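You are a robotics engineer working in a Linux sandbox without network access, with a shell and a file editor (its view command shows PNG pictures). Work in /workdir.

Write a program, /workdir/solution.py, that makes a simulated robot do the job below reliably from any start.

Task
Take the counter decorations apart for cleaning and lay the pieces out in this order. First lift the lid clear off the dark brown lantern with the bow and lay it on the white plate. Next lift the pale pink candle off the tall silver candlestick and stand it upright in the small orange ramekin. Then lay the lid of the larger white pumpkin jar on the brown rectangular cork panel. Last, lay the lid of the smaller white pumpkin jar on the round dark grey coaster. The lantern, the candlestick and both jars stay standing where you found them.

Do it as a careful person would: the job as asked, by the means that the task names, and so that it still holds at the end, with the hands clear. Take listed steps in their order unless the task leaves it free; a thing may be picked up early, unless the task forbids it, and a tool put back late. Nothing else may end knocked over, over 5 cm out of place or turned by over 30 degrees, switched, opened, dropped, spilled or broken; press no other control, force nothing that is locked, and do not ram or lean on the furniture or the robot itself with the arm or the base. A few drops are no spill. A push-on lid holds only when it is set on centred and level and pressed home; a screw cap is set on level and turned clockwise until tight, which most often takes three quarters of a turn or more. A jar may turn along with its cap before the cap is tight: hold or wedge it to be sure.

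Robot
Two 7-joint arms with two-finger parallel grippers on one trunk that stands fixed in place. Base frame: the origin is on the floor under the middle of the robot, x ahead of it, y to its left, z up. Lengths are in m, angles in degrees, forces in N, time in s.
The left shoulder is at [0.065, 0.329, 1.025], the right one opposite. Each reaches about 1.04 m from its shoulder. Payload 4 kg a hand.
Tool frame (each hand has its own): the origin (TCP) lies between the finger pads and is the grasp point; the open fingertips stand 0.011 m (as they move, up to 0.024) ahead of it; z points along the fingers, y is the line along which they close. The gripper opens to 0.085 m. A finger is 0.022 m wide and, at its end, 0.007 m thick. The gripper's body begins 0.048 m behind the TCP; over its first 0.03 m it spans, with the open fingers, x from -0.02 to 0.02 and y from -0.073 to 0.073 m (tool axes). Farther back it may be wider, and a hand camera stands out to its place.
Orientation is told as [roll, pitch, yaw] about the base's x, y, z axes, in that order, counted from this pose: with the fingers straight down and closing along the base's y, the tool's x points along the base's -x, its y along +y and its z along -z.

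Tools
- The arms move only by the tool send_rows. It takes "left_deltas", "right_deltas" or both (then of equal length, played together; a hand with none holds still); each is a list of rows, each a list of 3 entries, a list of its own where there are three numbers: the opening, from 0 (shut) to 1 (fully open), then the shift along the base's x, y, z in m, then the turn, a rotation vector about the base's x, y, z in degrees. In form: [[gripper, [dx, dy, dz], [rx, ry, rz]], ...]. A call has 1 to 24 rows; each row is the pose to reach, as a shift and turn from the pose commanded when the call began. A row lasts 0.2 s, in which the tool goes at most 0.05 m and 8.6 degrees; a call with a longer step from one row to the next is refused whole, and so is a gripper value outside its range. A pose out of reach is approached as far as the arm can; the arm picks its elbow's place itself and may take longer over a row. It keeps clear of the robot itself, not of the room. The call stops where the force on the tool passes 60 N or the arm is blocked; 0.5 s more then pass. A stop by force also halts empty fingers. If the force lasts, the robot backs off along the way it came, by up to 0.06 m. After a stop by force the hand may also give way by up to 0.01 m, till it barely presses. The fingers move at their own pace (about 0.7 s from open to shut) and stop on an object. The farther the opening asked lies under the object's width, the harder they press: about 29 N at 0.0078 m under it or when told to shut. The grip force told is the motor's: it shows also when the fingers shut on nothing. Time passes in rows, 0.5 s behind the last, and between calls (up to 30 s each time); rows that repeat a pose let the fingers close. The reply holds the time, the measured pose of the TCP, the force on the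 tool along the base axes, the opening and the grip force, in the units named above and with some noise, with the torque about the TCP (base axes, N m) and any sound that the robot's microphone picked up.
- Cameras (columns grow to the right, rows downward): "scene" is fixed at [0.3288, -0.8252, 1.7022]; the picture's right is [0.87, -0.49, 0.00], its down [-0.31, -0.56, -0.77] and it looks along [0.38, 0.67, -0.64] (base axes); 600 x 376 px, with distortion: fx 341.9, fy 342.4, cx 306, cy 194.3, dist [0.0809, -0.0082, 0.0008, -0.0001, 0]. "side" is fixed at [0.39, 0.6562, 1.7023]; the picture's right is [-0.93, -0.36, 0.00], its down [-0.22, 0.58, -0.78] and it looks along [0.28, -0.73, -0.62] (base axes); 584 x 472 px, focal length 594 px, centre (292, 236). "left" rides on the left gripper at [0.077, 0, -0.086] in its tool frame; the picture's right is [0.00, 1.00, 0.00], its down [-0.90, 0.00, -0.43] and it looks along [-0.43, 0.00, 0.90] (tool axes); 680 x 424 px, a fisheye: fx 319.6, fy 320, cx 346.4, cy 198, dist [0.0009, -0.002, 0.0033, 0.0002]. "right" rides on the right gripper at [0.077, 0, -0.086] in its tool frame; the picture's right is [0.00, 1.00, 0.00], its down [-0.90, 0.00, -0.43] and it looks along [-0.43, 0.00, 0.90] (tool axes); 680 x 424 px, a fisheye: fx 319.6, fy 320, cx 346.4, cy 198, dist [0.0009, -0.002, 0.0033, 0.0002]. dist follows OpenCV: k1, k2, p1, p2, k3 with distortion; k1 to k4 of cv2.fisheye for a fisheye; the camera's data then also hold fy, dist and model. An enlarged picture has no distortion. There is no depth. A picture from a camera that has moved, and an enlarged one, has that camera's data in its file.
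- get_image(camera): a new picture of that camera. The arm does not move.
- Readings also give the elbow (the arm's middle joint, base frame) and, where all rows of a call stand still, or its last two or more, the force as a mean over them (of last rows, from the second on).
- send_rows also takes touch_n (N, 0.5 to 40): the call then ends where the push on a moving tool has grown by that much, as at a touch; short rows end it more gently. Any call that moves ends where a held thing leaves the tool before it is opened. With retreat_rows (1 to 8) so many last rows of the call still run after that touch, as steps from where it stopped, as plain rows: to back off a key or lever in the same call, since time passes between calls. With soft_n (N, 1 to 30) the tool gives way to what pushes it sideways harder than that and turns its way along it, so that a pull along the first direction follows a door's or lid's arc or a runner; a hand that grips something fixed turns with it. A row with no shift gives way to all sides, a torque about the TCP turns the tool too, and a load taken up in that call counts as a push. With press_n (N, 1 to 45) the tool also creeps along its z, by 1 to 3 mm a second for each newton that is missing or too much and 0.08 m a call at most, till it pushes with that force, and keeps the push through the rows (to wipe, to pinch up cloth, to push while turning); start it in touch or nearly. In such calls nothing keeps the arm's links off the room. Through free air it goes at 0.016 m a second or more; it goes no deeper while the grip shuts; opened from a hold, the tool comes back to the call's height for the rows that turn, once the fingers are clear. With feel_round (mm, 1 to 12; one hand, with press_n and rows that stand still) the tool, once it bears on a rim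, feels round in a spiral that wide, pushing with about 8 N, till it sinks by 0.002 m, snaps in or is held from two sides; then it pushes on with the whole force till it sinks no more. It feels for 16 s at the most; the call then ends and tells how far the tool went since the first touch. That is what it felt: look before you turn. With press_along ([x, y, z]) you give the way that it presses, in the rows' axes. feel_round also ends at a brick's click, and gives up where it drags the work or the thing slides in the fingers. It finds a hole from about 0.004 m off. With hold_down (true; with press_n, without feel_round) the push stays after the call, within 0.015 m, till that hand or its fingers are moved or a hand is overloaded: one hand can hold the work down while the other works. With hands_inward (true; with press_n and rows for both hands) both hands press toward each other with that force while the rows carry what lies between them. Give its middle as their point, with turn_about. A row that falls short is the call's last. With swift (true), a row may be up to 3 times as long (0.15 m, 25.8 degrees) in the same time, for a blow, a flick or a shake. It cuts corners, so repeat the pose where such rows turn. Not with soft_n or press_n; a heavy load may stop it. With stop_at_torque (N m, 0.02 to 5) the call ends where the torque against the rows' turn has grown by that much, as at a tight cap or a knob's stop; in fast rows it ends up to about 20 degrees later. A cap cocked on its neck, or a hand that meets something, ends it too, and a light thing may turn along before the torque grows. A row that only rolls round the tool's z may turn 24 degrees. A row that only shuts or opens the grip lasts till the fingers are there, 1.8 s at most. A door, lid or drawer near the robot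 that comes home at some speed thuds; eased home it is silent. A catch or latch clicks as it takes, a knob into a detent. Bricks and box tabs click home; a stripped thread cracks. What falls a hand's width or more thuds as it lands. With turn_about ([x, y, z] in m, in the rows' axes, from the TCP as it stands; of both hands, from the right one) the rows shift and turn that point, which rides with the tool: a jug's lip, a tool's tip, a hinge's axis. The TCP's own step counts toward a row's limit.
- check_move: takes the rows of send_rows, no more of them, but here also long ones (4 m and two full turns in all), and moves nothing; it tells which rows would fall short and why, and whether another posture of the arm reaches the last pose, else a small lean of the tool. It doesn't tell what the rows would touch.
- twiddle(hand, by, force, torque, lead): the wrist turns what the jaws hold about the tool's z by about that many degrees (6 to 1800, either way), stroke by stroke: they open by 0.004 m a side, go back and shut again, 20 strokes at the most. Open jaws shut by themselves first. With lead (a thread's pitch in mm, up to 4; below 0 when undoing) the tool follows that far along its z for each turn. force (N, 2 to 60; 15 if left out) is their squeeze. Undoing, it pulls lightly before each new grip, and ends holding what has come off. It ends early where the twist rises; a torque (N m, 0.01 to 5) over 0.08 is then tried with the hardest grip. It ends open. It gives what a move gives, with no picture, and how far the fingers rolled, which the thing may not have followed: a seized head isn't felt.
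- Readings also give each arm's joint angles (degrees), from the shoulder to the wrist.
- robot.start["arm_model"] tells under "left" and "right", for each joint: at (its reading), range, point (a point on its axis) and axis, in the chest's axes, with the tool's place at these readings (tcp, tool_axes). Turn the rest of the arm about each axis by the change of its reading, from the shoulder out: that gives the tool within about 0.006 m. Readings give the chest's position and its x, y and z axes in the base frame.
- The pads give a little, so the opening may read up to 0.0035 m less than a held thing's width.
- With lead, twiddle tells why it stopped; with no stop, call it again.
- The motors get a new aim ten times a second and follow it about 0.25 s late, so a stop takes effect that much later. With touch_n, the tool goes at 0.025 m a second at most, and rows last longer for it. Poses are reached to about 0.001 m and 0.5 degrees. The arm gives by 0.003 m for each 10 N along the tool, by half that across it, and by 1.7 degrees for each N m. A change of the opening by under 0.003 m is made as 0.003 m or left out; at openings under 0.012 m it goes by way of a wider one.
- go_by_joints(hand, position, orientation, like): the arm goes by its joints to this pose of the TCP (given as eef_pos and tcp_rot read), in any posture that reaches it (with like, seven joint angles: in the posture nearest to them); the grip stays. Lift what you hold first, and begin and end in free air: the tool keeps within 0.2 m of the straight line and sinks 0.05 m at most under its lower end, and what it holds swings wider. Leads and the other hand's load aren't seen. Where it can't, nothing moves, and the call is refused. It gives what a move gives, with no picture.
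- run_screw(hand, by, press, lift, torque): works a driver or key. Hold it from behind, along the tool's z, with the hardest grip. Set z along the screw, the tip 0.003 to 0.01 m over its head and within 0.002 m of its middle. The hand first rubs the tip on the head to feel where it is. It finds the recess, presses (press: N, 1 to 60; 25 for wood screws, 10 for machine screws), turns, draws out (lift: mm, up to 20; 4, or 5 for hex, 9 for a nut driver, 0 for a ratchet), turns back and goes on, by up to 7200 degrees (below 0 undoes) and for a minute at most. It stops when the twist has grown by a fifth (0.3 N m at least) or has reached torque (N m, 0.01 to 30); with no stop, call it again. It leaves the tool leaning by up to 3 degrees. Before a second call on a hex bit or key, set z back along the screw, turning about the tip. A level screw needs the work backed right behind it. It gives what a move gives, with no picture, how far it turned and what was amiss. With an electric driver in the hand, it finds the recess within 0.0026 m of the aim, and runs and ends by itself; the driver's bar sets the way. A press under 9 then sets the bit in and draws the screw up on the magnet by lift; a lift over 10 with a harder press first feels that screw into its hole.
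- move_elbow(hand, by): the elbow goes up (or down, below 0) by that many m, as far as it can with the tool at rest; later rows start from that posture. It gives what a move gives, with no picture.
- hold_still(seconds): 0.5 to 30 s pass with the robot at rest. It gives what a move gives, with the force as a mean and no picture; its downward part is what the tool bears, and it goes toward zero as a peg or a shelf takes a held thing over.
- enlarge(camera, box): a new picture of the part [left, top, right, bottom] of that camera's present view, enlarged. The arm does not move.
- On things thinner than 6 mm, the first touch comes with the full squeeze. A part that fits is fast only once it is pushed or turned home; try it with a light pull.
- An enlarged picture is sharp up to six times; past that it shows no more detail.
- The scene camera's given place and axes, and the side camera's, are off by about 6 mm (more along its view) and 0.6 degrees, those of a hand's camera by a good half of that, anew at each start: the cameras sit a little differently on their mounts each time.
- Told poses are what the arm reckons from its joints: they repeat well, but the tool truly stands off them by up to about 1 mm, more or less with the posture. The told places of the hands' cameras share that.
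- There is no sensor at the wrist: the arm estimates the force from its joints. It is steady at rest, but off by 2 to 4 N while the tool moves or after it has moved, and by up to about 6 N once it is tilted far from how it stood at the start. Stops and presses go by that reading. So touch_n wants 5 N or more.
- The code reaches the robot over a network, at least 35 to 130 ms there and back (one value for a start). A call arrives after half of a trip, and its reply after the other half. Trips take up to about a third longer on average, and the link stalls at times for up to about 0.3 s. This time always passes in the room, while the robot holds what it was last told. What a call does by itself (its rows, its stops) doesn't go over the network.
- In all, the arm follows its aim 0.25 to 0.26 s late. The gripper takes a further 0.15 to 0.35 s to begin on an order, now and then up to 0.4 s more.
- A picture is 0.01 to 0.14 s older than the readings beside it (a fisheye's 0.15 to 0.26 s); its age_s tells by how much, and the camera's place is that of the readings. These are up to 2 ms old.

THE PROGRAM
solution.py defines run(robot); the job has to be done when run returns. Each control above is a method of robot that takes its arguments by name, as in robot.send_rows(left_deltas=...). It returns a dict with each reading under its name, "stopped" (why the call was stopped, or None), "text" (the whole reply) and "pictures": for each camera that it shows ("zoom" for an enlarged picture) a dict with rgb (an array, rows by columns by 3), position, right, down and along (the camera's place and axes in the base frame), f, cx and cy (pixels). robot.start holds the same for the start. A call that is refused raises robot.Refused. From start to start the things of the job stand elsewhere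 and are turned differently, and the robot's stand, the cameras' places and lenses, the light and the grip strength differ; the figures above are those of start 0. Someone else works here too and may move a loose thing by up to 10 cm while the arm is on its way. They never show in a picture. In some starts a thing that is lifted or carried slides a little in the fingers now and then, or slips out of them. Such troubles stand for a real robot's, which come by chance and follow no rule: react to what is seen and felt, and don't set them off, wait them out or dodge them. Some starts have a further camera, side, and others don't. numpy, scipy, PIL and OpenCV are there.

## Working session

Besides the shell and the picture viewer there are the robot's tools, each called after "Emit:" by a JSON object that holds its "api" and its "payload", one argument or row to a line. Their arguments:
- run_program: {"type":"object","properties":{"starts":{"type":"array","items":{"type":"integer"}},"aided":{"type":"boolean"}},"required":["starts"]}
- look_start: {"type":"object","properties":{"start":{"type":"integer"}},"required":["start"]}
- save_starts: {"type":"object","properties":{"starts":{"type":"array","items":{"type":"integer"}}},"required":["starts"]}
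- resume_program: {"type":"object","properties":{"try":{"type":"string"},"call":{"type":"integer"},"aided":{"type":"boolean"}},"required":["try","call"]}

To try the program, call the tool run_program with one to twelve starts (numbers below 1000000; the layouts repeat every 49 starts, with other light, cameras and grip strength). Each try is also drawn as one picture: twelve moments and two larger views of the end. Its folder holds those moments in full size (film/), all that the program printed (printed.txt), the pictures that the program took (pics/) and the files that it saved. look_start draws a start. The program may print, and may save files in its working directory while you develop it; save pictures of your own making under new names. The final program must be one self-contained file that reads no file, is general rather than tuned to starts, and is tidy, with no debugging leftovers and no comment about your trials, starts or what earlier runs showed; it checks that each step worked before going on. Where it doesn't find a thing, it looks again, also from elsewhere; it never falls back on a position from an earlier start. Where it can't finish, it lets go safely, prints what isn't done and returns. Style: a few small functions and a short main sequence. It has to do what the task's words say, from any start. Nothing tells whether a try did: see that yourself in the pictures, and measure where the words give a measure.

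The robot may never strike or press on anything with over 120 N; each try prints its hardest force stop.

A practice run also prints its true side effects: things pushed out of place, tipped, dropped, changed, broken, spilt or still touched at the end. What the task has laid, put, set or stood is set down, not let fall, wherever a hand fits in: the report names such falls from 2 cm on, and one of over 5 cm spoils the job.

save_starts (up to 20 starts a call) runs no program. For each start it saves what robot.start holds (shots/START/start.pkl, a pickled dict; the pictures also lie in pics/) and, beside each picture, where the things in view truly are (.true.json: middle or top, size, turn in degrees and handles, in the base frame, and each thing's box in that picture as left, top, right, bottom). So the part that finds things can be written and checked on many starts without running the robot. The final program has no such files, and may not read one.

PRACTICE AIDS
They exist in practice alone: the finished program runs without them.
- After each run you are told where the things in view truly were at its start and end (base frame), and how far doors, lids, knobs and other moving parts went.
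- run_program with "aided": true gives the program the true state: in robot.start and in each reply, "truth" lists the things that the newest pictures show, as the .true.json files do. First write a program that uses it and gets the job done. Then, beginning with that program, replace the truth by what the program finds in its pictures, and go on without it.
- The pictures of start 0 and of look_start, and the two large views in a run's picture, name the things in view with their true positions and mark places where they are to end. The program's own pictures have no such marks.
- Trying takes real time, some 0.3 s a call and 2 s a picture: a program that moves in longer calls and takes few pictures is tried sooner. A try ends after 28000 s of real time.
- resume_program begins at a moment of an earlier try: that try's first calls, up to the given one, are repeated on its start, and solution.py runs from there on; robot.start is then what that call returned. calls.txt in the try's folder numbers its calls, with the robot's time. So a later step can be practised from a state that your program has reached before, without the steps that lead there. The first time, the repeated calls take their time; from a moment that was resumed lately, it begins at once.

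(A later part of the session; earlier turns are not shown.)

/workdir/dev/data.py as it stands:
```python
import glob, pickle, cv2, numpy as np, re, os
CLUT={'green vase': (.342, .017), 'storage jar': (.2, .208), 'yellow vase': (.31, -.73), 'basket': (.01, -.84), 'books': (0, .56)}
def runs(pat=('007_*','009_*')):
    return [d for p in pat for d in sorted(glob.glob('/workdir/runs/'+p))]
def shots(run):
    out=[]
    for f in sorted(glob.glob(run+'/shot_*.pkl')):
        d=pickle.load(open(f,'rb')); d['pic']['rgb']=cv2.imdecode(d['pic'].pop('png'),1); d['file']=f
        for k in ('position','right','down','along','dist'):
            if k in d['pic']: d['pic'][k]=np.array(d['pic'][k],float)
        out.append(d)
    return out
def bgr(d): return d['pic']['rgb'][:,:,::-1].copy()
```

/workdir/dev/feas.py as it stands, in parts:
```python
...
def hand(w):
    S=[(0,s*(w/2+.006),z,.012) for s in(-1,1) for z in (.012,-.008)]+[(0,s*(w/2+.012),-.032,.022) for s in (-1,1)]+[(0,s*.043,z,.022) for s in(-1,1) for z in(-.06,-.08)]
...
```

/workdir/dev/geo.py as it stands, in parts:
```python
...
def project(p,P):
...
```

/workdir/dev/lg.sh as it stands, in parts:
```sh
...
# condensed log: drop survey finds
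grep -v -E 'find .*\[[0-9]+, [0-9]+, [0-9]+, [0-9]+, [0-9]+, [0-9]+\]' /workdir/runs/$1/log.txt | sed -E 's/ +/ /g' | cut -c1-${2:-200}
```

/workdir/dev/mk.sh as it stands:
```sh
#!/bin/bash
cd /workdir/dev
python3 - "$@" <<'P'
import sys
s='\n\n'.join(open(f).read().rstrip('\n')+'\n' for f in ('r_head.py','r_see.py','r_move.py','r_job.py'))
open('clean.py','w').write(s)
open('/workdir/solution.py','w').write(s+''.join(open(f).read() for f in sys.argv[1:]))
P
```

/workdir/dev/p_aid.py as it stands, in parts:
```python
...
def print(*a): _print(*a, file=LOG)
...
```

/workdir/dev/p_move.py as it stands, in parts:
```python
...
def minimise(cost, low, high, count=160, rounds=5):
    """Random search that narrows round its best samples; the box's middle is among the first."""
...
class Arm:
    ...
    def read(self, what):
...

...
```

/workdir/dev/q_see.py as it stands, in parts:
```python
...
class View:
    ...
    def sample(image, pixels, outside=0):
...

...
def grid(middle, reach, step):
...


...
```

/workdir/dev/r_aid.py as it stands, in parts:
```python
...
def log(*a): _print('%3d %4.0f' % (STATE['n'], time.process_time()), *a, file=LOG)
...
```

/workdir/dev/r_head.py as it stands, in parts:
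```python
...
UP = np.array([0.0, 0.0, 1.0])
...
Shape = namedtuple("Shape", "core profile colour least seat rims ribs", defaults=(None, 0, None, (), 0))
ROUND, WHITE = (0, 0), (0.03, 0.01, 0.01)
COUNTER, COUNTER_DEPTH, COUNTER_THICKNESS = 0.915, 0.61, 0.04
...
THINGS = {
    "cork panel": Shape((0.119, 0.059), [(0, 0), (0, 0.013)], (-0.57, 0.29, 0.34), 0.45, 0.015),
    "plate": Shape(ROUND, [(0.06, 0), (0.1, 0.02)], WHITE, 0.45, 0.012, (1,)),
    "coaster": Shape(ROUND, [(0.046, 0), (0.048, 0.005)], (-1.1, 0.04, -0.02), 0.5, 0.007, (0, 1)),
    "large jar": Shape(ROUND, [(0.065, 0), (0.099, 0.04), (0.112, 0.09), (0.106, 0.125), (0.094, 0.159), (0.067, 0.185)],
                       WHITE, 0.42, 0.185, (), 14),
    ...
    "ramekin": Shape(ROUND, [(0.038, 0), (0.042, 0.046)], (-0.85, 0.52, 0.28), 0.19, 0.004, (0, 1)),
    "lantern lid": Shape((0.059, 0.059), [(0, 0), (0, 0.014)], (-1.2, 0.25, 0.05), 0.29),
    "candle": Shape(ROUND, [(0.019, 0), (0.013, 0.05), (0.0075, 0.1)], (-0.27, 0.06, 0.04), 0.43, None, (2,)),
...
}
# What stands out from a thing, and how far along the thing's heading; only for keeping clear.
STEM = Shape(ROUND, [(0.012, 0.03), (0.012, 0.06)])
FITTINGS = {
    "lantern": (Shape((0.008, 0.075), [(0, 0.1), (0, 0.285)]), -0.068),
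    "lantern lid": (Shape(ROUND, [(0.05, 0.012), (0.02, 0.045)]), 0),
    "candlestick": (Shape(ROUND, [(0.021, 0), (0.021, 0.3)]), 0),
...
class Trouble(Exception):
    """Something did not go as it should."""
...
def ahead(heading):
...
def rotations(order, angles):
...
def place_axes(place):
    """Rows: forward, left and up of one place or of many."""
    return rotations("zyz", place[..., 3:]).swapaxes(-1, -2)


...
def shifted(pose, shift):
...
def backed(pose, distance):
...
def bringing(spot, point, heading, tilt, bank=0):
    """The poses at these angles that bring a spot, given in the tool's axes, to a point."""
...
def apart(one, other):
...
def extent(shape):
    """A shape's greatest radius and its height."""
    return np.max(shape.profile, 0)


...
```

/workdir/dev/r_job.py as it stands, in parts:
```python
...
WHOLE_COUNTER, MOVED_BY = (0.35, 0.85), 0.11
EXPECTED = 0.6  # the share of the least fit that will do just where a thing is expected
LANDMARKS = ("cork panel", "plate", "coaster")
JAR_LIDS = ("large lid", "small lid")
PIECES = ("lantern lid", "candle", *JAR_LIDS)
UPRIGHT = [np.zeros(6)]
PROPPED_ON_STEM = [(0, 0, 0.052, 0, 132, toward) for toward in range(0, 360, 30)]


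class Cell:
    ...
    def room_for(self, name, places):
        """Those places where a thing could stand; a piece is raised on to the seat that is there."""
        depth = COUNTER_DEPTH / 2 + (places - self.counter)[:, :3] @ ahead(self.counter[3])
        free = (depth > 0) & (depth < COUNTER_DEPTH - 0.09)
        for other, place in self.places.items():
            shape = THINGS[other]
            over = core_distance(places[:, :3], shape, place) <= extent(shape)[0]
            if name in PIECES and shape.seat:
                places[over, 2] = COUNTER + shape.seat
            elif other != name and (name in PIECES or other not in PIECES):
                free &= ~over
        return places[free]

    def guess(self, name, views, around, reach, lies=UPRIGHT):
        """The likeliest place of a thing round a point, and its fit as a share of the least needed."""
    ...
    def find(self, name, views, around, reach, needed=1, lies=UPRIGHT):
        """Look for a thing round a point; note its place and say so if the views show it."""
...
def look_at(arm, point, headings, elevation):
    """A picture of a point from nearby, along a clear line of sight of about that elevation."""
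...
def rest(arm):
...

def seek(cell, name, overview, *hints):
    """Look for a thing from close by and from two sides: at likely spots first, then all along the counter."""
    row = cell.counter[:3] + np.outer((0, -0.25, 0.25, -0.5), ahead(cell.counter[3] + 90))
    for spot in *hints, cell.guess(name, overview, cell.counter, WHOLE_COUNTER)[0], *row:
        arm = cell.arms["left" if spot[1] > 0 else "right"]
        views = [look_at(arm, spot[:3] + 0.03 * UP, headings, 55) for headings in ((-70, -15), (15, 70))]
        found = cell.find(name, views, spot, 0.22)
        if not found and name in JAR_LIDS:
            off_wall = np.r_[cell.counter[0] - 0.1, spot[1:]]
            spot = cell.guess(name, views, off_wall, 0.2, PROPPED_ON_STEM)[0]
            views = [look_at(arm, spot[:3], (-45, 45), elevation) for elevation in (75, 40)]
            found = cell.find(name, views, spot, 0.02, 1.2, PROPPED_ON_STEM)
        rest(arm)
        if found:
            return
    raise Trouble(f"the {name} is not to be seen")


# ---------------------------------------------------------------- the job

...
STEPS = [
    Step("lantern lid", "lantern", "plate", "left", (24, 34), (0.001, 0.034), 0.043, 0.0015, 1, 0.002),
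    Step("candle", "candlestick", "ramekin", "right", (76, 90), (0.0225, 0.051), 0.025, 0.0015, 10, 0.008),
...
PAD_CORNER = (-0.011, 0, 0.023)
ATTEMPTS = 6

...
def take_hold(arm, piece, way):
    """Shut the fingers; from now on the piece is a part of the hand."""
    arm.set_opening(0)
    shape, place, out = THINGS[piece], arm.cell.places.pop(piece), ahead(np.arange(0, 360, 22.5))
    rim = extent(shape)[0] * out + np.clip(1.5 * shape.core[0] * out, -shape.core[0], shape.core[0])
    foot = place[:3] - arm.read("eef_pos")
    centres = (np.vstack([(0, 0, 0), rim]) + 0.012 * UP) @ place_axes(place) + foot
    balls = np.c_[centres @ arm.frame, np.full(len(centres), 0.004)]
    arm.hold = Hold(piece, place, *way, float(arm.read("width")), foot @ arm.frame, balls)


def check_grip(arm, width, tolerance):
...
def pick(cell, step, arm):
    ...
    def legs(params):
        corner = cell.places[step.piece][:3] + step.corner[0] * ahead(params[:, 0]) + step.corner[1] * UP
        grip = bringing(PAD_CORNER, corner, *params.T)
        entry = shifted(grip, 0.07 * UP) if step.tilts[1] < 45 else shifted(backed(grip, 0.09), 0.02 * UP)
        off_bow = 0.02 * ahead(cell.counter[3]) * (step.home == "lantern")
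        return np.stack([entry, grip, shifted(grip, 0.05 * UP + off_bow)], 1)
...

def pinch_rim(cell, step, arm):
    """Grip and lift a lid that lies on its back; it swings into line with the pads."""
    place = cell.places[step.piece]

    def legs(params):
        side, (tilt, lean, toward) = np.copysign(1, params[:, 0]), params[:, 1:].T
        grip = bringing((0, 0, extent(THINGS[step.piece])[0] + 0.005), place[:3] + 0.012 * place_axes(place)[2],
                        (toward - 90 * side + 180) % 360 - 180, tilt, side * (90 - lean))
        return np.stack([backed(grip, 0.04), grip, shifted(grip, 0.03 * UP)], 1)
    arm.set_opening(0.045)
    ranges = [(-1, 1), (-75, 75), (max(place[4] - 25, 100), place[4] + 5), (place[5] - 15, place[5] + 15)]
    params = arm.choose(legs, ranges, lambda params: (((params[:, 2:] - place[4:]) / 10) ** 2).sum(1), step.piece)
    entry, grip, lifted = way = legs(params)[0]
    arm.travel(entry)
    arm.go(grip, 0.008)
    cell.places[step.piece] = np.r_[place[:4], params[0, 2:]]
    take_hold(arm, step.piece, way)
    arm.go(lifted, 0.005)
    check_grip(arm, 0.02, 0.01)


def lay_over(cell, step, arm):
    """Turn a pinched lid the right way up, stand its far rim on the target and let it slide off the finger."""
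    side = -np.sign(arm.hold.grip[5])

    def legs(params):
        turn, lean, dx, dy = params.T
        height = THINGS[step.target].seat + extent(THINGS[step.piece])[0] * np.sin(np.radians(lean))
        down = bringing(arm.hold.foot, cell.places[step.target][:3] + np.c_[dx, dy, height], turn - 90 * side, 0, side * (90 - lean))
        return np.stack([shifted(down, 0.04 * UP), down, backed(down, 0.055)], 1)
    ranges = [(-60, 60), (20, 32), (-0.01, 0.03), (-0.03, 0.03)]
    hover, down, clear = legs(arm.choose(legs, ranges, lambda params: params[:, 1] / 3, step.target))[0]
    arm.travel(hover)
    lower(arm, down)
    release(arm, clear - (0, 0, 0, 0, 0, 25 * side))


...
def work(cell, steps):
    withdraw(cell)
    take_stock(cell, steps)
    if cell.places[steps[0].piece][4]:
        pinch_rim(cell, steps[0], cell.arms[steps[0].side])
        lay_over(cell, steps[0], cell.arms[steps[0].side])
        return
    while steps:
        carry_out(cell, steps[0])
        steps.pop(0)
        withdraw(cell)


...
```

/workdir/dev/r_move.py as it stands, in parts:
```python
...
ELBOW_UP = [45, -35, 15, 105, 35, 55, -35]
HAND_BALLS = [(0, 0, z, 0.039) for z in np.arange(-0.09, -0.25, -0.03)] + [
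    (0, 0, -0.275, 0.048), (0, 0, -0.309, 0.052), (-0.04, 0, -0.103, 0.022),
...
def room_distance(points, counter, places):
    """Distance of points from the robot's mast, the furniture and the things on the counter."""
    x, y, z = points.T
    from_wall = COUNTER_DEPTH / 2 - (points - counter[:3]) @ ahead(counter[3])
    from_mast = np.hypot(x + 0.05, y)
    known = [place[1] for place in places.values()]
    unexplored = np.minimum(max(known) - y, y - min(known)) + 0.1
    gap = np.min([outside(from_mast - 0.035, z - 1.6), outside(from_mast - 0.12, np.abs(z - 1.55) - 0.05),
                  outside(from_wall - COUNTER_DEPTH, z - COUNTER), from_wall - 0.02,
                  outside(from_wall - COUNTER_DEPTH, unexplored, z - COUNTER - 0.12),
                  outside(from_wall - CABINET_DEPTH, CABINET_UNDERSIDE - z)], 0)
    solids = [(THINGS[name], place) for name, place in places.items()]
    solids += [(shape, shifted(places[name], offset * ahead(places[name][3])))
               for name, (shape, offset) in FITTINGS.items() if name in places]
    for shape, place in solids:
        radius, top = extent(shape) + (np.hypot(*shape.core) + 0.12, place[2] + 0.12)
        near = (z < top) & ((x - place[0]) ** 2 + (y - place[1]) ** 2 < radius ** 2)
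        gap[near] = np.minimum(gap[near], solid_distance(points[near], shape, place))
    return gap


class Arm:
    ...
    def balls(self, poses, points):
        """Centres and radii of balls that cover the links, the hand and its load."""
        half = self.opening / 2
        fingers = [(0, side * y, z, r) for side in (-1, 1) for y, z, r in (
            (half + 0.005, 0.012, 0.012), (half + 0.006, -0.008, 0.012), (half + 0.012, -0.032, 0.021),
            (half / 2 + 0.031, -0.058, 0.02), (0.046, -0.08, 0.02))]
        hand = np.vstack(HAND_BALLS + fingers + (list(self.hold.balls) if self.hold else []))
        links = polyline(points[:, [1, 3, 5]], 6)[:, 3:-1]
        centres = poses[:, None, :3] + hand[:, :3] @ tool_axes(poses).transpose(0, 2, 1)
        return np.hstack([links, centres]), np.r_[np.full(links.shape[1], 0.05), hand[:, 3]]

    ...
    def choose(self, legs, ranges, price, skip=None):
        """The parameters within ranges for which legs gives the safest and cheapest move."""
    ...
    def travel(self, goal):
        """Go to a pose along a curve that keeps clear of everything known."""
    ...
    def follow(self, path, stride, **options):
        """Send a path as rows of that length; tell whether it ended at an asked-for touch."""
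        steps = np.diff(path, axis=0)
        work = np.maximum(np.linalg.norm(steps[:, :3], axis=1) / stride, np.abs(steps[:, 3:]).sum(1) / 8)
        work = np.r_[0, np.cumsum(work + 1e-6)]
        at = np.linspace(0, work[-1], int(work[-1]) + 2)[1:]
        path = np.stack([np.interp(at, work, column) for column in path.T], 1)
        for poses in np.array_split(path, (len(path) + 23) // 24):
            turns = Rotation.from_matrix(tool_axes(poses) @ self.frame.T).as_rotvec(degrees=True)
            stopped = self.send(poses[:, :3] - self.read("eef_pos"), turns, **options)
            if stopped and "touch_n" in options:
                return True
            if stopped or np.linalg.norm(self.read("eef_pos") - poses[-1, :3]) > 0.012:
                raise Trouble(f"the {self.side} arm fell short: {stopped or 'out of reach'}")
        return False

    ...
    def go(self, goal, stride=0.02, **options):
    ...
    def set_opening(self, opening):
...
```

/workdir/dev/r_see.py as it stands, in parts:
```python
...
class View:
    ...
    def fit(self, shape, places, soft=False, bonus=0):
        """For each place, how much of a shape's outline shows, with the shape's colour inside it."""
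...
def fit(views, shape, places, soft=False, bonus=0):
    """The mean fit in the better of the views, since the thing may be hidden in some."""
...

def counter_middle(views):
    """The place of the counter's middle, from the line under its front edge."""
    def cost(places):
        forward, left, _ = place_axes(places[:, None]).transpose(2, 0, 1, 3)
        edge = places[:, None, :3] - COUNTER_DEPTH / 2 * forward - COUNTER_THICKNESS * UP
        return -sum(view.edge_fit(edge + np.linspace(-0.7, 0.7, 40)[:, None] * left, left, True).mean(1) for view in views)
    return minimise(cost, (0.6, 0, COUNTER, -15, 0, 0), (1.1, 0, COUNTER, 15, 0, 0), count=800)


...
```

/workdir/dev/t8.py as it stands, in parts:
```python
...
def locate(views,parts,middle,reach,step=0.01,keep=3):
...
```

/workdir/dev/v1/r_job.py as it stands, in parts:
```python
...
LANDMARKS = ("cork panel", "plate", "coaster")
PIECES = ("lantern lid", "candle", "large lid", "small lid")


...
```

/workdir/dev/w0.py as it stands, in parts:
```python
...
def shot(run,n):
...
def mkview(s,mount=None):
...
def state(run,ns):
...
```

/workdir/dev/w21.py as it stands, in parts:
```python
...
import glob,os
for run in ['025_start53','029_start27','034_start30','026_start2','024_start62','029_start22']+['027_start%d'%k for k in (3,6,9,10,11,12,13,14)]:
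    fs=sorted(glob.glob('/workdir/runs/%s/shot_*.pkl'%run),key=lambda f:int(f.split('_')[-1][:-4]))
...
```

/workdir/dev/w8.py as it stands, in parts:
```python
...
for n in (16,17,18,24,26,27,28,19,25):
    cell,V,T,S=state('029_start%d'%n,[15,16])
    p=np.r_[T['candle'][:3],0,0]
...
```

```bash
cd /workdir/dev; python3 - <<'P'
s=open('r_head.py').read()
old='''    return rotations("zyz", place[..., 3:]).swapaxes(-1, -2)
'''
new='''    return rotations("zyz", place[..., 3:] - place[..., 5:] * (1, 0, 0)).swapaxes(-1, -2)
'''
assert old in s; open('r_head.py','w').write(s.replace(old,new))
P
./mk.sh; grep -h -E 'find (lantern|large|small) lid \[[0-9]+, [0-9]+\] reach 0.22? ok' /workdir/runs/0*/log.txt -H | sed -E 's/ +/ /g; s#/workdir/runs/##; s#/log.txt##' | cut -c1-140; ls /workdir/runs/027_start10/ | head -50 | tr '\n' ' '
```

```text
025_start1: 71 44 find lantern lid [15, 16] reach 0.2 ok q 0.55 err [ 1.6 1.1 -1. ]
025_start53:196 78 find small lid [40, 41] reach 0.2 ok q 0.24 err [318.8 30.1 50. ]
025_start53:379 135 find small lid [84, 85] reach 0.2 ok q 0.23 err [316.7 32.9 50. ]
027_start10: 49 33 find lantern lid [8, 9] reach 0.2 ok q 0.51 err [2.3 0.6 6. ]
027_start10:101 44 find large lid [14, 15] reach 0.2 ok q 0.32 err [-5.7 2.9 3. ]
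027_start11: 49 29 find lantern lid [8, 9] reach 0.2 ok q 0.50 err [-3.2 -1.4 6. ]
027_start11:100 37 find large lid [14, 15] reach 0.2 ok q 0.20 err [-52.5 -2.2 0. ]
027_start11:125 47 find small lid [17, 18] reach 0.2 ok q 0.42 err [-1.2 -0.4 0. ]
027_start12: 49 31 find lantern lid [8, 9] reach 0.2 ok q 0.48 err [-1.7 -2.8 6. ]
027_start13: 49 28 find lantern lid [8, 9] reach 0.2 ok q 0.50 err [1.9 3.2 6. ]
027_start13:101 38 find large lid [14, 15] reach 0.2 ok q 0.55 err [-1. -0.7 0. ]
027_start13:122 43 find small lid [17, 18] reach 0.2 ok q 0.33 err [ 0.2 -0.3 0. ]
027_start14:126 45 find small lid [17, 18] reach 0.2 ok q 0.20 err [324.4 88.9 42. ]
027_start3: 49 30 find lantern lid [8, 9] reach 0.2 ok q 0.25 err [ 7.3 -2. 2. ]
027_start3:101 40 find large lid [14, 15] reach 0.2 ok q 0.52 err [-1.7 0.3 0. ]
027_start6: 49 32 find lantern lid [8, 9] reach 0.2 ok q 0.50 err [ 1.6 -0.5 6. ]
027_start6:123 49 find small lid [17, 18] reach 0.2 ok q 0.37 err [-5.7 4.4 9. ]
027_start9: 49 31 find lantern lid [8, 9] reach 0.2 ok q 0.47 err [ 1.3 -2.7 6. ]
027_start9:101 43 find large lid [14, 15] reach 0.2 ok q 0.52 err [-1.8 -0.2 0. ]
027_start9:126 52 find small lid [17, 18] reach 0.2 ok q 0.38 err [-1.9 -1.1 1. ]
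029_start22:121 58 find large lid [24, 25] reach 0.22 ok q 0.59 err [-0.8 -0.8 0. ]
029_start22:164 76 find large lid [33, 34] reach 0.22 ok q 0.57 err [-0.7 -0.4 0. ]
029_start22:206 92 find large lid [42, 43] reach 0.22 ok q 0.56 err [-0.5 -0.4 0. ]
037_start27: 86 66 find small lid [17, 18] reach 0.22 ok q 0.47 err [-0.9 -0.3 0. ]
040_start30: 99 92 find small lid [21, 22] reach 0.22 ok q 0.49 err [0.1 0.6 0. ]
042_start53: 84 66 find small lid [17, 18] reach 0.22 ok q 0.33 err [1.1 3.8 2. ]
043_start35: 65 48 find lantern lid [14, 15] reach 0.22 ok q 0.51 err [5. 1.2 5. ]
043_start35:108 67 find lantern lid [23, 24] reach 0.22 ok q 0.53 err [2.7 0.5 6. ]
043_start78: 65 49 find lantern lid [14, 15] reach 0.22 ok q 0.30 err [15.7 -8.3 3. ]
043_start78:133 80 find lantern lid [29, 30] reach 0.22 ok q 0.42 err [ 3.5 -1.4 0. ]
043_start78:198 108 find lantern lid [44, 45] reach 0.22 ok q 0.40 err [ 3.5 -2.5 0. ]
calls.txt film.png log.txt printed.txt shot_01.pkl shot_02.pkl shot_03.pkl shot_04.pkl shot_05.pkl shot_06.pkl shot_07.pkl shot_08.pkl shot_09.pkl shot_10.pkl shot_11.pkl shot_12.pkl shot_13.pkl shot_14.pkl shot_15.pkl shot_16.pkl shot_17.pkl shot_18.pkl shot_19.pkl shot_20.pkl shot_21.pkl shot_22.pkl shot_23.pkl shot_24.pkl solution.py 
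```

```bash
cd /workdir/dev; cat > w28.py <<'P'
from w0 import *
C=[('025_start1',15,0),('027_start10',8,0),('027_start11',8,0),('027_start12',8,0),('027_start13',8,0),('027_start3',8,0),('027_start6',8,0),('027_start9',8,0),('043_start35',14,0),('043_start35',23,0),('043_start78',14,0),('043_start78',23,0),('043_start78',29,0),('043_start78',44,0),
('027_start10',14,1),('027_start13',14,1),('027_start3',14,1),('027_start9',14,1),('029_start22',24,1),('027_start11',17,2),('027_start13',17,2),('027_start6',17,2),('027_start9',17,2),('037_start27',17,2),('040_start30',21,2),('042_start53',17,2),('041_start53',39,2)]
def settle(views,shape,place):
    spread=np.array([0.015,0.015,0.015,8,18,90])
    return minimise(lambda at:-sum(v.fit(shape,at) for v in views),place-spread,place+spread,count=480,rounds=8)
for run,n,k in C[int(sys.argv[1])::2]:
    name=['lantern lid','large lid','small lid'][k]; cell,views,T,S=state(run,[n,n+1]); cell.places.pop(name,None); t=T[name]
    lies=UPRIGHT+[np.array((0,0,0.045,0,180,0))]*(k==0); h=0.031 if k else 0.0222
    p,share=cell.guess(name,views,np.r_[t[:2],.915],0.1,lies); t0=time.time()
    e=lambda p:((p[:3]+h*place_axes(p)[2]-np.r_[t[:2],t[5]])*1e3).round(1)
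    q=settle(views,THINGS[name],p)
    print(run,name,'true tilt',t[4],'| share %.2f'%share,e(p),'lean %.0f'%p[4],'| %.2f'%(fit(views,THINGS[name],q[None])[0]/THINGS[name].least),e(q),'lean %.0f'%q[4],'%.1fs'%(time.time()-t0))
P
python3 w28.py 0 > a.txt & python3 w28.py 1 > b.txt; wait; sort -k2,3 a.txt b.txt
```

```text
025_start1 lantern lid true tilt 1.0 | share 1.89 [ 1.6  1.  -2.8] lean 0 | 2.39 [-0.1  1.3  1.3] lean -1 0.3s
027_start10 lantern lid true tilt 7.0 | share 1.77 [ 2.1  0.8 -1.8] lean 0 | 2.46 [-0.5  1.  -0.2] lean -9 0.3s
027_start11 lantern lid true tilt 6.0 | share 1.74 [-3.3 -1.3 -2.8] lean 0 | 2.18 [ 0.9  0.1 -0.5] lean 6 0.3s
027_start12 lantern lid true tilt 6.0 | share 1.67 [-1.7 -2.8 -2.8] lean 0 | 2.23 [0.2 0.7 0.5] lean 6 0.3s
027_start13 lantern lid true tilt 9.0 | share 1.72 [ 1.7  3.2 -2.8] lean 0 | 2.30 [0.4 1.2 0.1] lean 8 0.3s
027_start3 lantern lid true tilt 178.0 | share 1.32 [-0.5 -0.7 -3.6] lean 182 | 1.36 [-0.7 -0.7 -2.5] lean 182 0.3s
027_start6 lantern lid true tilt 7.0 | share 1.73 [ 1.7 -0.2 -2.8] lean 0 | 2.52 [-1.   0.8 -0.2] lean -9 0.3s
027_start9 lantern lid true tilt 7.0 | share 1.62 [ 1.1 -2.7 -1.8] lean 0 | 2.32 [ 0.7  0.9 -1. ] lean -7 0.3s
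043_start35 lantern lid true tilt 11.0 | share 1.76 [ -4.5   1.1 -14.2] lean 180 | 1.84 [ -4.2   1.5 -14.6] lean 179 0.3s
043_start35 lantern lid true tilt 8.0 | share 1.83 [ 2.5  0.3 -2.8] lean 0 | 2.49 [-0.2  0.2 -1.6] lean -12 0.3s
043_start78 lantern lid true tilt 176.0 | share 1.80 [ 0.6  0.7 -4.1] lean 186 | 1.82 [ 0.8  0.6 -4.1] lean 186 0.3s
043_start78 lantern lid true tilt 180.0 | share 1.61 [-1.3  1.  -2.5] lean 177 | 1.67 [-0.3  0.9 -0.8] lean 182 0.3s
043_start78 lantern lid true tilt 180.0 | share 2.08 [ 1.6 -0.1 -5.2] lean 177 | 2.21 [ 0.3  0.  -1.9] lean 178 0.3s
043_start78 lantern lid true tilt 180.0 | share 2.12 [-0.7 -0.2 -1.7] lean 180 | 2.16 [-0.5 -0.1 -1.2] lean 180 0.3s
027_start10 large lid true tilt 8.0 | share 1.07 [-5.1  3.3 -9. ] lean 0 | 1.58 [ 0.3  0.  -1.4] lean 11 0.9s
027_start13 large lid true tilt 0.0 | share 1.75 [-0.8 -0.7  0. ] lean 0 | 1.84 [-0.3 -0.2 -1.4] lean 1 0.8s
027_start3 large lid true tilt 0.0 | share 1.65 [-1.7  0.2  0. ] lean 0 | 1.72 [-1.  -0.1 -2. ] lean 0 0.8s
027_start9 large lid true tilt 0.0 | share 1.69 [-1.9 -0.1  0. ] lean 0 | 1.74 [-1.2  0.1 -1.2] lean -1 0.8s
029_start22 large lid true tilt 0.0 | share 1.89 [-0.9 -0.7  0. ] lean 0 | 1.95 [-0.2 -0.6 -0.8] lean 1 0.8s
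027_start11 small lid true tilt 0.0 | share 1.70 [-1.3 -0.5  0. ] lean 0 | 1.81 [-0.9 -1.7 -2.5] lean 2 0.7s
027_start13 small lid true tilt 0.0 | share 1.30 [ 0.  -0.3  0. ] lean 0 | 1.31 [ 0.1 -0.7  0. ] lean 1 0.7s
027_start6 small lid true tilt 6.0 | share 1.48 [-5.9  4.4  2. ] lean 0 | 1.64 [-3.6  4.3  1.8] lean 5 0.7s
027_start9 small lid true tilt 4.0 | share 1.54 [-1.7 -1.1 -4. ] lean 0 | 1.66 [-1.7  1.2 -1.9] lean 6 0.7s
037_start27 small lid true tilt 0.0 | share 1.68 [-1.  0.  0.] lean 0 | 1.72 [-0.2 -0.2 -1.2] lean 0 0.8s
040_start30 small lid true tilt 0.0 | share 1.73 [0.1 0.6 0. ] lean 0 | 1.80 [ 0.7  1.7 -1.9] lean 2 0.8s
041_start53 small lid true tilt 5.0 | share 0.91 [ 4.6  3.8 -5. ] lean 0 | 1.27 [0.6 1.9 2.3] lean -5 0.7s
042_start53 small lid true tilt 6.0 | share 1.16 [ 1.1  3.8 -6. ] lean 0 | 1.45 [-1.2  0.9  2.7] lean -7 0.9s
```

```bash
cd /workdir/dev; cat > w29.py <<'P'
from w0 import *
C=[('025_start1',15,0),('027_start10',8,0),('027_start11',8,0),('027_start12',8,0),('027_start13',8,0),('027_start3',8,0),('027_start6',8,0),('027_start9',8,0),('043_start35',14,0),('043_start35',23,0),('043_start78',14,0),('043_start78',23,0),('043_start78',27,0),('043_start78',29,0),('043_start78',44,0)]
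def settle(views,shape,place):
    spread=np.array([0.015,0.015,0.015,8,18,90])
    return minimise(lambda at:-sum(v.fit(shape,at) for v in views),place-spread,place+spread,count=480,rounds=8)
name='lantern lid'; sh=THINGS[name]
for run,n,k in C[int(sys.argv[1])::2]:
    cell,views,T,S=state(run,[n,n+1]); cell.places.pop(name,None); t=T[name]; out=[]
    for lie in np.zeros(6),np.array((0,0,0.031,0,0,0)):
        p,share=cell.guess(name,views,np.r_[t[:2],.915],0.1,[lie]); q=settle(views,sh,p)
        cones=[fit(views,Shape(ROUND,pr,sh.colour,0,None,(0,1)),q[None])[0] for pr in ([(0.05,0.014),(0.02,0.044)],[(0.05,0.014),(0.0205,0.045)],[(0.051,0.014),(0.019,0.044)])]
        out.append('%.2f %.2f z %.0f lean %.0f cone %s'%(share,fit(views,sh,q[None])[0]/sh.least,(q[2]-.915)*1e3,q[4],np.round(cones,2)))
    print(run,'true tilt',t[4],'|',' | '.join(out))
P
python3 w29.py 0 > a.txt & python3 w29.py 1 > b.txt; wait; sort -k4,4n a.txt b.txt
```

```text
025_start1 true tilt 1.0 | 1.89 2.38 z 17 lean -1 cone [0.52 0.5  0.4 ] | 1.13 1.44 z 28 lean -16 cone [0.19 0.18 0.15]
027_start11 true tilt 6.0 | 1.74 2.18 z 14 lean 6 cone [0.37 0.38 0.32] | 1.09 1.52 z 36 lean 10 cone [0.21 0.21 0.2 ]
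027_start12 true tilt 6.0 | 1.67 2.25 z 15 lean 7 cone [0.41 0.41 0.34] | 0.86 1.37 z 28 lean -10 cone [0.19 0.2  0.17]
027_start10 true tilt 7.0 | 1.77 2.47 z 14 lean -9 cone [0.48 0.46 0.45] | 1.04 1.66 z 28 lean 7 cone [0.18 0.16 0.17]
027_start6 true tilt 7.0 | 1.73 2.52 z 15 lean -8 cone [0.46 0.44 0.45] | 1.03 1.53 z 28 lean -18 cone [0.17 0.16 0.15]
027_start9 true tilt 7.0 | 1.62 2.32 z 13 lean -8 cone [0.4  0.41 0.34] | 0.95 1.36 z 28 lean -12 cone [0.11 0.11 0.14]
043_start35 true tilt 8.0 | 1.83 2.48 z 14 lean -11 cone [0.36 0.38 0.32] | 1.50 1.79 z 28 lean -1 cone [0.3  0.3  0.29]
027_start13 true tilt 9.0 | 1.72 2.25 z 16 lean 8 cone [0.4  0.39 0.29] | 1.01 1.47 z 29 lean 12 cone [0.16 0.17 0.16]
043_start35 true tilt 11.0 | 1.75 2.61 z 20 lean -12 cone [0.47 0.47 0.39] | 1.37 1.85 z 28 lean -8 cone [0.36 0.36 0.27]
043_start78 true tilt 176.0 | 1.03 1.48 z 7 lean -7 cone [-0.01 -0.    0.  ] | 1.39 1.85 z 28 lean 6 cone [0.01 0.03 0.  ]
027_start3 true tilt 178.0 | 0.86 1.17 z 13 lean -10 cone [0.01 0.01 0.01] | 1.22 1.40 z 29 lean 3 cone [0.01 0.01 0.01]
043_start78 true tilt 180.0 | 0.82 1.27 z 15 lean -11 cone [0.   0.   0.01] | 1.57 1.71 z 30 lean 2 cone [-0.04 -0.04 -0.03]
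043_start78 true tilt 180.0 | 0.83 1.38 z 4 lean -18 cone [0.01 0.01 0.02] | 1.50 1.68 z 30 lean 2 cone [-0.02 -0.02 -0.01]
043_start78 true tilt 180.0 | 1.40 2.03 z 15 lean -12 cone [-0.04 -0.04 -0.04] | 2.05 2.21 z 22 lean -7 cone [-0.03 -0.03 -0.04]
043_start78 true tilt 180.0 | 1.44 2.00 z 15 lean -12 cone [-0.03 -0.03 -0.02] | 2.08 2.20 z 29 lean 1 cone [-0.02 -0.01 -0.01]
```

```bash
cd /workdir/dev; python3 - <<'P'
def sub(f,*pairs):
    s=open(f).read()
    for old,new in pairs:
        assert s.count(old)==1,(f,old); s=s.replace(old,new)
    open(f,'w').write(s)
sub('r_head.py',
('''ROUND, WHITE = (0, 0), (0.03, 0.01, 0.01)''','''ROUND, WHITE, DARK_BROWN = (0, 0), (0.03, 0.01, 0.01), (-1.2, 0.25, 0.05)'''),
('''(0, 0.014)], (-1.2, 0.25, 0.05), 0.29),''','''(0, 0.014)], DARK_BROWN, 0.29),'''),
('''STEM = Shape(ROUND, [(0.012, 0.03), (0.012, 0.06)])
''','''STEM = Shape(ROUND, [(0.012, 0.03), (0.012, 0.06)])
ROOF = Shape(ROUND, [(0.05, 0.014), (0.02, 0.044)], DARK_BROWN, 0.16, None, (0, 1))
'''),
('''(Shape(ROUND, [(0.05, 0.012), (0.02, 0.045)]), 0),''','''(ROOF, 0),'''),
('''# What stands out from a thing, and how far along the thing's heading; only for keeping clear.''','''# What stands out from a thing, and how far along the thing's heading.'''),
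('''    return np.max(shape.profile, 0)
''','''    return np.max(shape.profile, 0) + (np.hypot(*shape.core), 0)
'''))
sub('r_see.py',
('''def counter_middle(views):''','''def settle(views, shape, place):
    """Refine a place in height and lean too, since a dropped piece may have come down on an edge."""
    spread = np.array([0.015, 0.015, 0.015, 8, 18, 90])
    return minimise(lambda at: -sum(view.fit(shape, at) for view in views), place - spread, place + spread, 480, 8)


def counter_middle(views):'''))
sub('r_move.py',
('''extent(shape) + (np.hypot(*shape.core) + 0.12, place[2] + 0.12)''','''extent(shape) + (0.12, place[2] + 0.12)'''),
('''np.r_[np.full(links.shape[1], 0.05), hand[:, 3]]''','''np.r_[LINK_RADII, hand[:, 3]]'''),
('''HAND_BALLS = [''','''LINK_RADII = [0.05, 0.05, 0.06, 0.065, 0.06, 0.05, 0.05, 0.05, 0.05]  # from mid upper arm to the wrist
HAND_BALLS = ['''),
('''            if stopped and "touch_n" in options:''','''            if stopped and "touch_n" in options and "blocked" not in stopped:'''))
s=open('r_job.py').read()
a=s.index('def seek('); b=s.index('# ---------------------------------------------------------------- the job')
s=s[:a]+'''def inspect(cell, name, arm, spot):
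    """Look for a thing round a spot from two sides; a lid may also lean, or lie on its back."""
    views = [look_at(arm, spot[:3] + 0.03 * UP, headings, 55) for headings in ((-70, -15), (15, 70))]
    if name not in ON_ITS_BACK:
        return cell.find(name, views, spot, 0.22)
    place = settle(views, THINGS[name], cell.guess(name, views, spot, 0.22)[0])
    top = ROOF if name == "lantern lid" else THINGS[name]
    if all(fit(views, shape, place[None])[0] > DOUBTED * shape.least for shape in (THINGS[name], top)):
        cell.places[name] = place
        return True
    off_wall = np.r_[cell.counter[0] - 0.1, spot[1:]]
    spot = cell.guess(name, views, off_wall, 0.2, ON_ITS_BACK[name])[0]
    views = [look_at(arm, spot[:3], (-45, 45), elevation) for elevation in (75, 40)]
    return cell.find(name, views, spot, 0.02, DOUBTED, ON_ITS_BACK[name])


def seek(cell, name, overview, *hints):
    """Look for a thing from close by: at likely spots first, then all along the counter."""
    row = cell.counter[:3] + np.outer((0, -0.25, 0.25, -0.5), ahead(cell.counter[3] + 90))
    for spot in *hints, cell.guess(name, overview, cell.counter, WHOLE_COUNTER)[0], *row:
        arm = cell.arms["left" if spot[1] > 0 else "right"]
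        found = inspect(cell, name, arm, spot)
        rest(arm)
        if found:
            return
    raise Trouble(f"the {name} is not to be seen")


'''+s[b:]
a=s.index('def pinch_rim('); b=s.index('def lay_over(')
s=s[:a]+'''def pinch_rim(cell, step, arm):
    """Grip and lift a lid that lies on its back, a square one by a corner; it swings into line with the pads."""
    place, shape = cell.places[step.piece], THINGS[step.piece]
    square, radius = any(shape.core), min(extent(shape)[0], 0.074)
    lean = 180 if square else place[4]
    sides = 2 * place[5] - place[3] + np.arange(45, 360, 90) if square else place[5:]

    def legs(params):
        hand, toward, (tilt, steeper, aside) = np.sign(params[:, 0]), sides[params[:, 1].astype(int)], params[:, 2:].T
        heading = (toward - 90 * hand + 180) % 360 - 180
        rim = bringing((0, 0, radius - 0.01), place[:3] + 0.01 * place_axes(place)[2], heading, tilt, hand * (90 - lean))
        grip = bringing((0, 0, 0.015), rim[:, :3], heading + aside, tilt, hand * (90 - lean + steeper))
        return np.stack([backed(grip, 0.04), grip, shifted(grip, 0.04 * UP)], 1)
    arm.set_opening(0.042)
    swing = 5 if square else 75
    ranges = [(-1, 1.01), (0, len(sides) - 0.01), (-swing, swing), (-5, min(lean - 100, 35)), (-15, 15)]
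    params = arm.choose(legs, ranges, lambda params: ((params[:, 3:] / 10) ** 2).sum(1), step.piece)
    entry, grip, lifted = way = legs(params)[0]
    arm.travel(entry)
    arm.go(grip, 0.008)
    toward = grip[3] + 90 * np.sign(params[0, 0])
    in_line = np.r_[backed(grip, -radius - 0.005)[:3], toward + 45, lean - params[0, 3], toward]
    cell.places[step.piece] = shifted(in_line, -0.01 * place_axes(in_line)[2])
    take_hold(arm, step.piece, way)
    arm.go(lifted, 0.005)
    check_grip(arm, 0.018, 0.01)


'''+s[b:]
open('r_job.py','w').write(s)
sub('r_job.py',
('''EXPECTED = 0.6  # the share of the least fit that will do just where a thing is expected
''','''EXPECTED, DOUBTED = 0.6, 1.2  # shares of the least fit needed just where a thing is expected, and if it may lie anyhow
'''),
('''JAR_LIDS = ("large lid", "small lid")
PIECES = ("lantern lid", "candle", *JAR_LIDS)
''','''PIECES = ("lantern lid", "candle", "large lid", "small lid")
'''),
('''for toward in range(0, 360, 30)]
''','''for toward in range(0, 360, 30)]
ON_ITS_BACK = {"lantern lid": [(0, 0, 0.045, 0, 180, 0)], "large lid": PROPPED_ON_STEM, "small lid": PROPPED_ON_STEM}
'''),
('''<= extent(shape)[0]
''','''<= max(shape.profile)[0]
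'''),
('''    rim = extent(shape)[0] * out +''','''    rim = max(shape.profile)[0] * out +'''),
('''        corner = cell.places[step.piece][:3] + step.corner[0] * ahead(params[:, 0]) + step.corner[1] * UP
''','''        place = cell.places[step.piece]
        corner = place[:3] + step.corner[0] * ahead(params[:, 0]) + step.corner[1] * place_axes(place)[2]
'''),
('''(0.001, 0.034)''','''(-0.002, 0.034)'''),
('''    if cell.places[steps[0].piece][4]:''','''    if cell.places[steps[0].piece][4] > 90:'''),
('''ATTEMPTS = 6''','''ATTEMPTS = 10'''))
P
./mk.sh r_aid.py; cat fake2.py | head -70
```

```text
import sys,time; sys.path.insert(0,'/workdir/dev')
from fake import *
class V:
    def fit(s,shape,at): return np.ones(len(at))
def make(n,move=None):
    g={}; exec(open('/workdir/dev/clean.py').read(),g)
    g['Arm'].look=lambda arm:V()
    def find(cell,name,views,around,reach,needed=1,lies=None):
        T=g['TRUE']
        if name in T: cell.places[name]=np.r_[T[name][:4],0,0]
        return name in T
    def calibrate(cell,cams):
        T=g['TRUE']; L=T['lantern lid'][:2].copy(); cell.counter=np.r_[L[0]+.165,0,.915,0,0,0]
        for n,o in {'green vase': (.35, .03), 'storage jar': (.19, .205), 'yellow vase': (.31, -.73), 'basket': (.01, -.84), 'large jar': (.26, -.33), 'small jar': (.23, -.545), 'lantern': (0, 0), 'candlestick': (0, .17)}.items():
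            T.setdefault(n,np.r_[L+o,.915,0,0,0])
    g['Cell'].guess=lambda cell,name,*a:(np.r_[g['TRUE'][name][:4],0,0],2)
    g['Cell'].find=find; g['calibrate']=calibrate
    exec(open('/workdir/dev/r_aid.py').read().replace("open('log.txt'","open('flog_%d.txt'"%n),g)
    r=Fake(g,n,move); old=g['lower']
    def lower(arm,down): r.floor=down[2]; return old(arm,down)
    g['lower']=lower
    return g,r
if __name__=='__main__':
    for n in map(int,sys.argv[1:]):
        t=time.time(); g,r=make(n); g['run'](r)
        gaps=[float(l.split('gap')[1]) for l in open('flog_%d.txt'%n) if 'gap' in l]
        print('== start',n,'%.0fs'%(time.time()-t),sorted(gaps)[:5],flush=True)
```

```bash
cd /workdir/dev; (python3 fake2.py 35 $(seq 1 2 33) > fa.txt 2>&1 &) ; timeout 570 python3 fake2.py $(seq 0 2 34) > fb.txt 2>&1; cat fa.txt fb.txt | cut -c1-160
```

```text
== start 35 40s [0.01, 0.012, 0.015, 0.017, 0.02]
== start 1 38s [0.012, 0.014, 0.015, 0.015, 0.015]
== start 3 42s [0.011, 0.013, 0.017, 0.02, 0.02]
== start 5 39s [0.012, 0.014, 0.014, 0.015, 0.017]
== start 7 42s [0.01, 0.014, 0.017, 0.02, 0.02]
== start 9 42s [0.008, 0.008, 0.008, 0.009, 0.014]
== start 11 39s [0.01, 0.014, 0.016, 0.016, 0.017]
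== start 13 37s [0.011, 0.012, 0.012, 0.013, 0.017]
== start 15 34s [0.011, 0.014, 0.017, 0.017, 0.02]
== start 17 35s [0.011, 0.014, 0.017, 0.017, 0.017]
== start 19 36s [0.012, 0.014, 0.017, 0.017, 0.018]
== start 21 40s [0.009, 0.011, 0.014, 0.017, 0.017]
== start 23 34s [0.012, 0.013, 0.017, 0.02, 0.02]
== start 25 33s [0.012, 0.014, 0.014, 0.014, 0.015]
== start 27 32s [0.011, 0.014, 0.014, 0.014, 0.014]
== start 0 42s [0.012, 0.015, 0.015, 0.015, 0.015]
== start 2 35s [0.01, 0.014, 0.017, 0.019, 0.019]
== start 4 36s [0.012, 0.014, 0.017, 0.017, 0.02]
== start 6 42s [0.012, 0.014, 0.017, 0.02, 0.02]
== start 8 43s [0.009, 0.014, 0.017, 0.02, 0.02]
== start 10 36s [0.011, 0.012, 0.017, 0.02, 0.02]
== start 12 39s [0.012, 0.013, 0.015, 0.015, 0.017]
== start 14 39s [0.011, 0.014, 0.017, 0.018, 0.018]
== start 16 39s [0.012, 0.012, 0.012, 0.012, 0.015]
== start 18 36s [0.012, 0.013, 0.017, 0.017, 0.017]
== start 20 47s [0.011, 0.012, 0.017, 0.017, 0.017]
== start 22 41s [0.01, 0.012, 0.012, 0.012, 0.013]
== start 24 34s [0.011, 0.011, 0.011, 0.011, 0.013]
== start 26 31s [0.007, 0.01, 0.012, 0.017, 0.02]
```

```bash
cd /workdir/dev; sleep 120; tail -3 fa.txt; grep -E 'ramekin|candle' flog_35.txt | sed -E 's/ +/ /g' | cut -c1-150; cat > w30.py <<'P'
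from w0 import *
import glob,re
rows=[]
for f in sorted(glob.glob('/workdir/runs/0[234]*/log.txt')):
    run=f.split('/')[-2]
    if run<'029': continue
    for l in open(f):
        m=re.search(r'watch (coaster|lantern lid|plate|cork panel) \[(\d+)\]',l)
        if m and m[1]=='coaster': rows.append((run,int(m[2]),m[1]))
for run,n,name in rows:
    cell,(v,),T,S=state(run,[n]); out=[]
    col=v.colour.copy()
    for clip in (-9,-1.3,-1.15):
        v.colour=col.copy(); v.colour[...,0]=np.maximum(col[...,0],clip)
        p,share=cell.guess(name,[v],cell.places[name],0.11); out.append('%.2f (%.0f)'%(share,apart(p,T[name])*1e3))
    print(run,n,*out,'| darkest %.2f'%np.percentile(v.sample(col,v.project(grid(p,0.03,0.01)[None,:,:3]+(0,0,.005)))[0,:,0],20))
P
python3 w30.py
```

```text
== start 29 32s [0.012, 0.014, 0.017, 0.018, 0.02]
== start 31 35s [0.011, 0.014, 0.017, 0.018, 0.018]
== start 33 38s [0.012, 0.012, 0.017, 0.02, 0.02]
 12 1 find candlestick [1, 2, 3, 4, 5, 6] reach (0.35, 0.85) ok q 0.00 err [-620. -370. -915.]
 12 1 find ramekin [1, 2, 3, 4, 5, 6] reach (0.35, 0.85) ok q 0.00 err [-758. -177. -915.]
 12 1 find candle [1, 2, 3, 4, 5, 6] reach 0.025 ok q 0.00 err [ -620. -370. -1215.]
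 30 9 choose right candle [40.19 76.851] gap 0.044
 31 10 confirm candle 10 ok q 1.00 err [0. 0. 0.]
 34 10 HOLD candle [-0.0171 -0. 0.0013] tilt 0.0 w 0.023 0.023 tcp [ 0.622 0.3717 1.3319 40.1905 76.8509 0. ]
 34 10 choose right ramekin [75.744 4.866 0.002 -0.003] gap 0.010
 36 14 watch ramekin [11] share 2.00 err [0. 0. 0.]
 43 15 watch candle [12] share 2.00 err [0. 0. 0.]
034_start29 17 0.92 (5) 1.26 (5) 1.36 (5) | darkest -1.68
034_start29 18 0.97 (4) 1.38 (4) 1.50 (4) | darkest -1.66
034_start29 26 0.93 (3) 1.27 (3) 1.37 (3) | darkest -1.66
034_start29 27 0.92 (4) 1.22 (4) 1.31 (4) | darkest -1.63
034_start29 35 0.87 (1) 1.12 (1) 1.20 (1) | darkest -1.21
034_start29 36 0.55 (27) 0.67 (26) 0.71 (26) | darkest -1.69
034_start29 44 0.92 (2) 1.18 (2) 1.26 (1) | darkest -1.30
037_start27 20 1.15 (3) 1.34 (3) 1.44 (3) | darkest -1.49
040_start30 24 1.01 (2) 1.36 (1) 1.47 (1) | darkest -1.74
042_start53 20 1.17 (2) 1.51 (3) 1.63 (3) | darkest -1.65
043_start31 17 1.46 (4) 1.49 (4) 1.55 (4) | darkest -1.28
043_start32 17 0.83 (1) 1.23 (1) 1.35 (1) | darkest -1.73
043_start33 17 0.88 (3) 1.06 (3) 1.13 (3) | darkest -1.19
043_start34 19 0.90 (1) 1.11 (1) 1.18 (1) | darkest -1.16
043_start35 49 0.57 (2) 1.07 (2) 1.17 (2) | darkest -1.82
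043_start35 50 0.52 (1) 1.01 (1) 1.11 (2) | darkest -1.84
043_start35 58 0.60 (2) 1.12 (2) 1.23 (2) | darkest -1.86
```

```bash
cd /workdir/dev; cat > w31.py <<'P'
from w0 import *
runs=['029_start%d'%k for k in (16,18,20,23,25,27)]+['034_start29','034_start30']+['043_start%d'%k for k in (31,32,33,34,35,78)]
for run in runs[int(sys.argv[1])::2]:
    S7=shot(run,7); S9=shot(run,9); mounts={s['cam']:s['mount'] for s in (S7,S9,shot(run,8),shot(run,10))}
    cell,_,T,_=state(run,[7]); views=[mkview(s,mounts[s['cam']]) for s in (shot(run,k) for k in range(1,7))]
    known=dict(cell.places); cols=[v.colour.copy() for v in views]; out=[]
    for name in 'coaster','lantern','basket':
        if name not in known: continue
        cell.places={k:p for k,p in known.items() if list(THINGS).index(k)<list(THINGS).index(name)}; o=name
        for clip in -9,-1.2:
            for v,c in zip(views,cols): v.colour=c.copy(); v.colour[...,0]=np.maximum(c[...,0],clip)
            p,share=cell.guess(name,views,cell.counter,WHOLE_COUNTER)
            G=cell.room_for(name,grid(cell.counter,WHOLE_COUNTER,0.008)); G=G[np.linalg.norm(G[:,:2]-known[name][:2],axis=1)>0.08]
            f=locate(views,THINGS[name],G,0.008)[1]/THINGS[name].least
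            o+=' %.2f/%.2f(%.0f)'%(share,f,apart(p,known[name])*1e3)
        out.append(o)
    print(run,' | '.join(out),flush=True)
P
python3 w31.py 0 > a.txt & python3 w31.py 1 > b.txt; wait; cat a.txt b.txt; tail -4 fb.txt
```

```text
029_start16 coaster 2.11/0.55(0) 2.11/0.55(0) | lantern 1.50/0.92(1) 1.57/0.98(1) | basket 1.64/0.90(0) 1.69/0.94(0)
029_start20 coaster 2.18/0.82(0) 2.18/0.82(0) | lantern 1.61/1.10(0) 1.64/1.13(0) | basket 1.55/0.75(0) 1.59/0.91(0)
029_start25 coaster 2.12/0.84(0) 2.12/0.84(0) | lantern 1.62/1.11(0) 1.64/1.13(0) | basket 1.59/0.85(0) 1.63/0.91(0)
034_start29 coaster 2.11/0.74(0) 2.11/0.74(0) | lantern 1.58/0.97(0) 1.65/0.99(1) | basket 1.61/0.89(0) 1.65/0.88(0)
043_start31 coaster 2.11/0.78(0) 2.11/0.78(0) | lantern 1.71/1.02(0) 1.76/1.06(0) | basket 1.62/0.98(0) 1.69/1.00(1)
043_start33 coaster 2.02/0.75(0) 2.02/0.75(0) | lantern 1.67/1.12(1) 1.72/1.17(0) | basket 1.50/0.77(1) 1.54/0.76(1)
029_start18 coaster 1.90/0.65(0) 1.90/0.65(0) | lantern 1.49/1.10(0) 1.51/1.14(0) | basket 1.54/0.95(0) 1.56/0.95(1)
029_start23 coaster 2.14/0.73(0) 2.14/0.73(0) | lantern 1.50/0.93(0) 1.59/0.95(0) | basket 1.62/0.80(0) 1.67/0.98(0)
029_start27 coaster 2.08/0.75(0) 2.09/0.75(0) | lantern 1.48/1.00(0) 1.52/1.03(0) | basket 1.53/0.78(1) 1.57/0.78(1)
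034_start30 coaster 2.22/0.78(0) 2.24/0.78(0) | lantern 1.57/1.04(0) 1.62/1.07(0) | basket 1.57/0.86(0) 1.58/0.94(1)
043_start32 coaster 2.00/0.74(0) 2.00/0.75(0) | lantern 1.59/1.03(0) 1.63/1.04(0) | basket 1.55/0.90(0) 1.56/0.96(1)
043_start34 coaster 1.92/0.77(0) 1.93/0.77(0) | lantern 1.56/1.07(0) 1.59/1.12(0) | basket 1.58/0.84(0) 1.61/0.79(1)
== start 20 47s [0.011, 0.012, 0.017, 0.017, 0.017]
== start 22 41s [0.01, 0.012, 0.012, 0.012, 0.013]
== start 24 34s [0.011, 0.011, 0.011, 0.011, 0.013]
== start 26 31s [0.007, 0.01, 0.012, 0.017, 0.02]Traceback (most recent call last):
  File "/workdir/dev/w31.py", line 5, in <module>
    cell,_,T,_=state(run,[7]); views=[mkview(s,mounts[s['cam']]) for s in (shot(run,k) for k in range(1,7))]
                                               ~~~~~~^^^^^^^^^^
KeyError: 'right'
Traceback (most recent call last):
  File "/workdir/dev/w31.py", line 5, in <module>
    cell,_,T,_=state(run,[7]); views=[mkview(s,mounts[s['cam']]) for s in (shot(run,k) for k in range(1,7))]
                                               ~~~~~~^^^^^^^^^^
KeyError: 'right'
```

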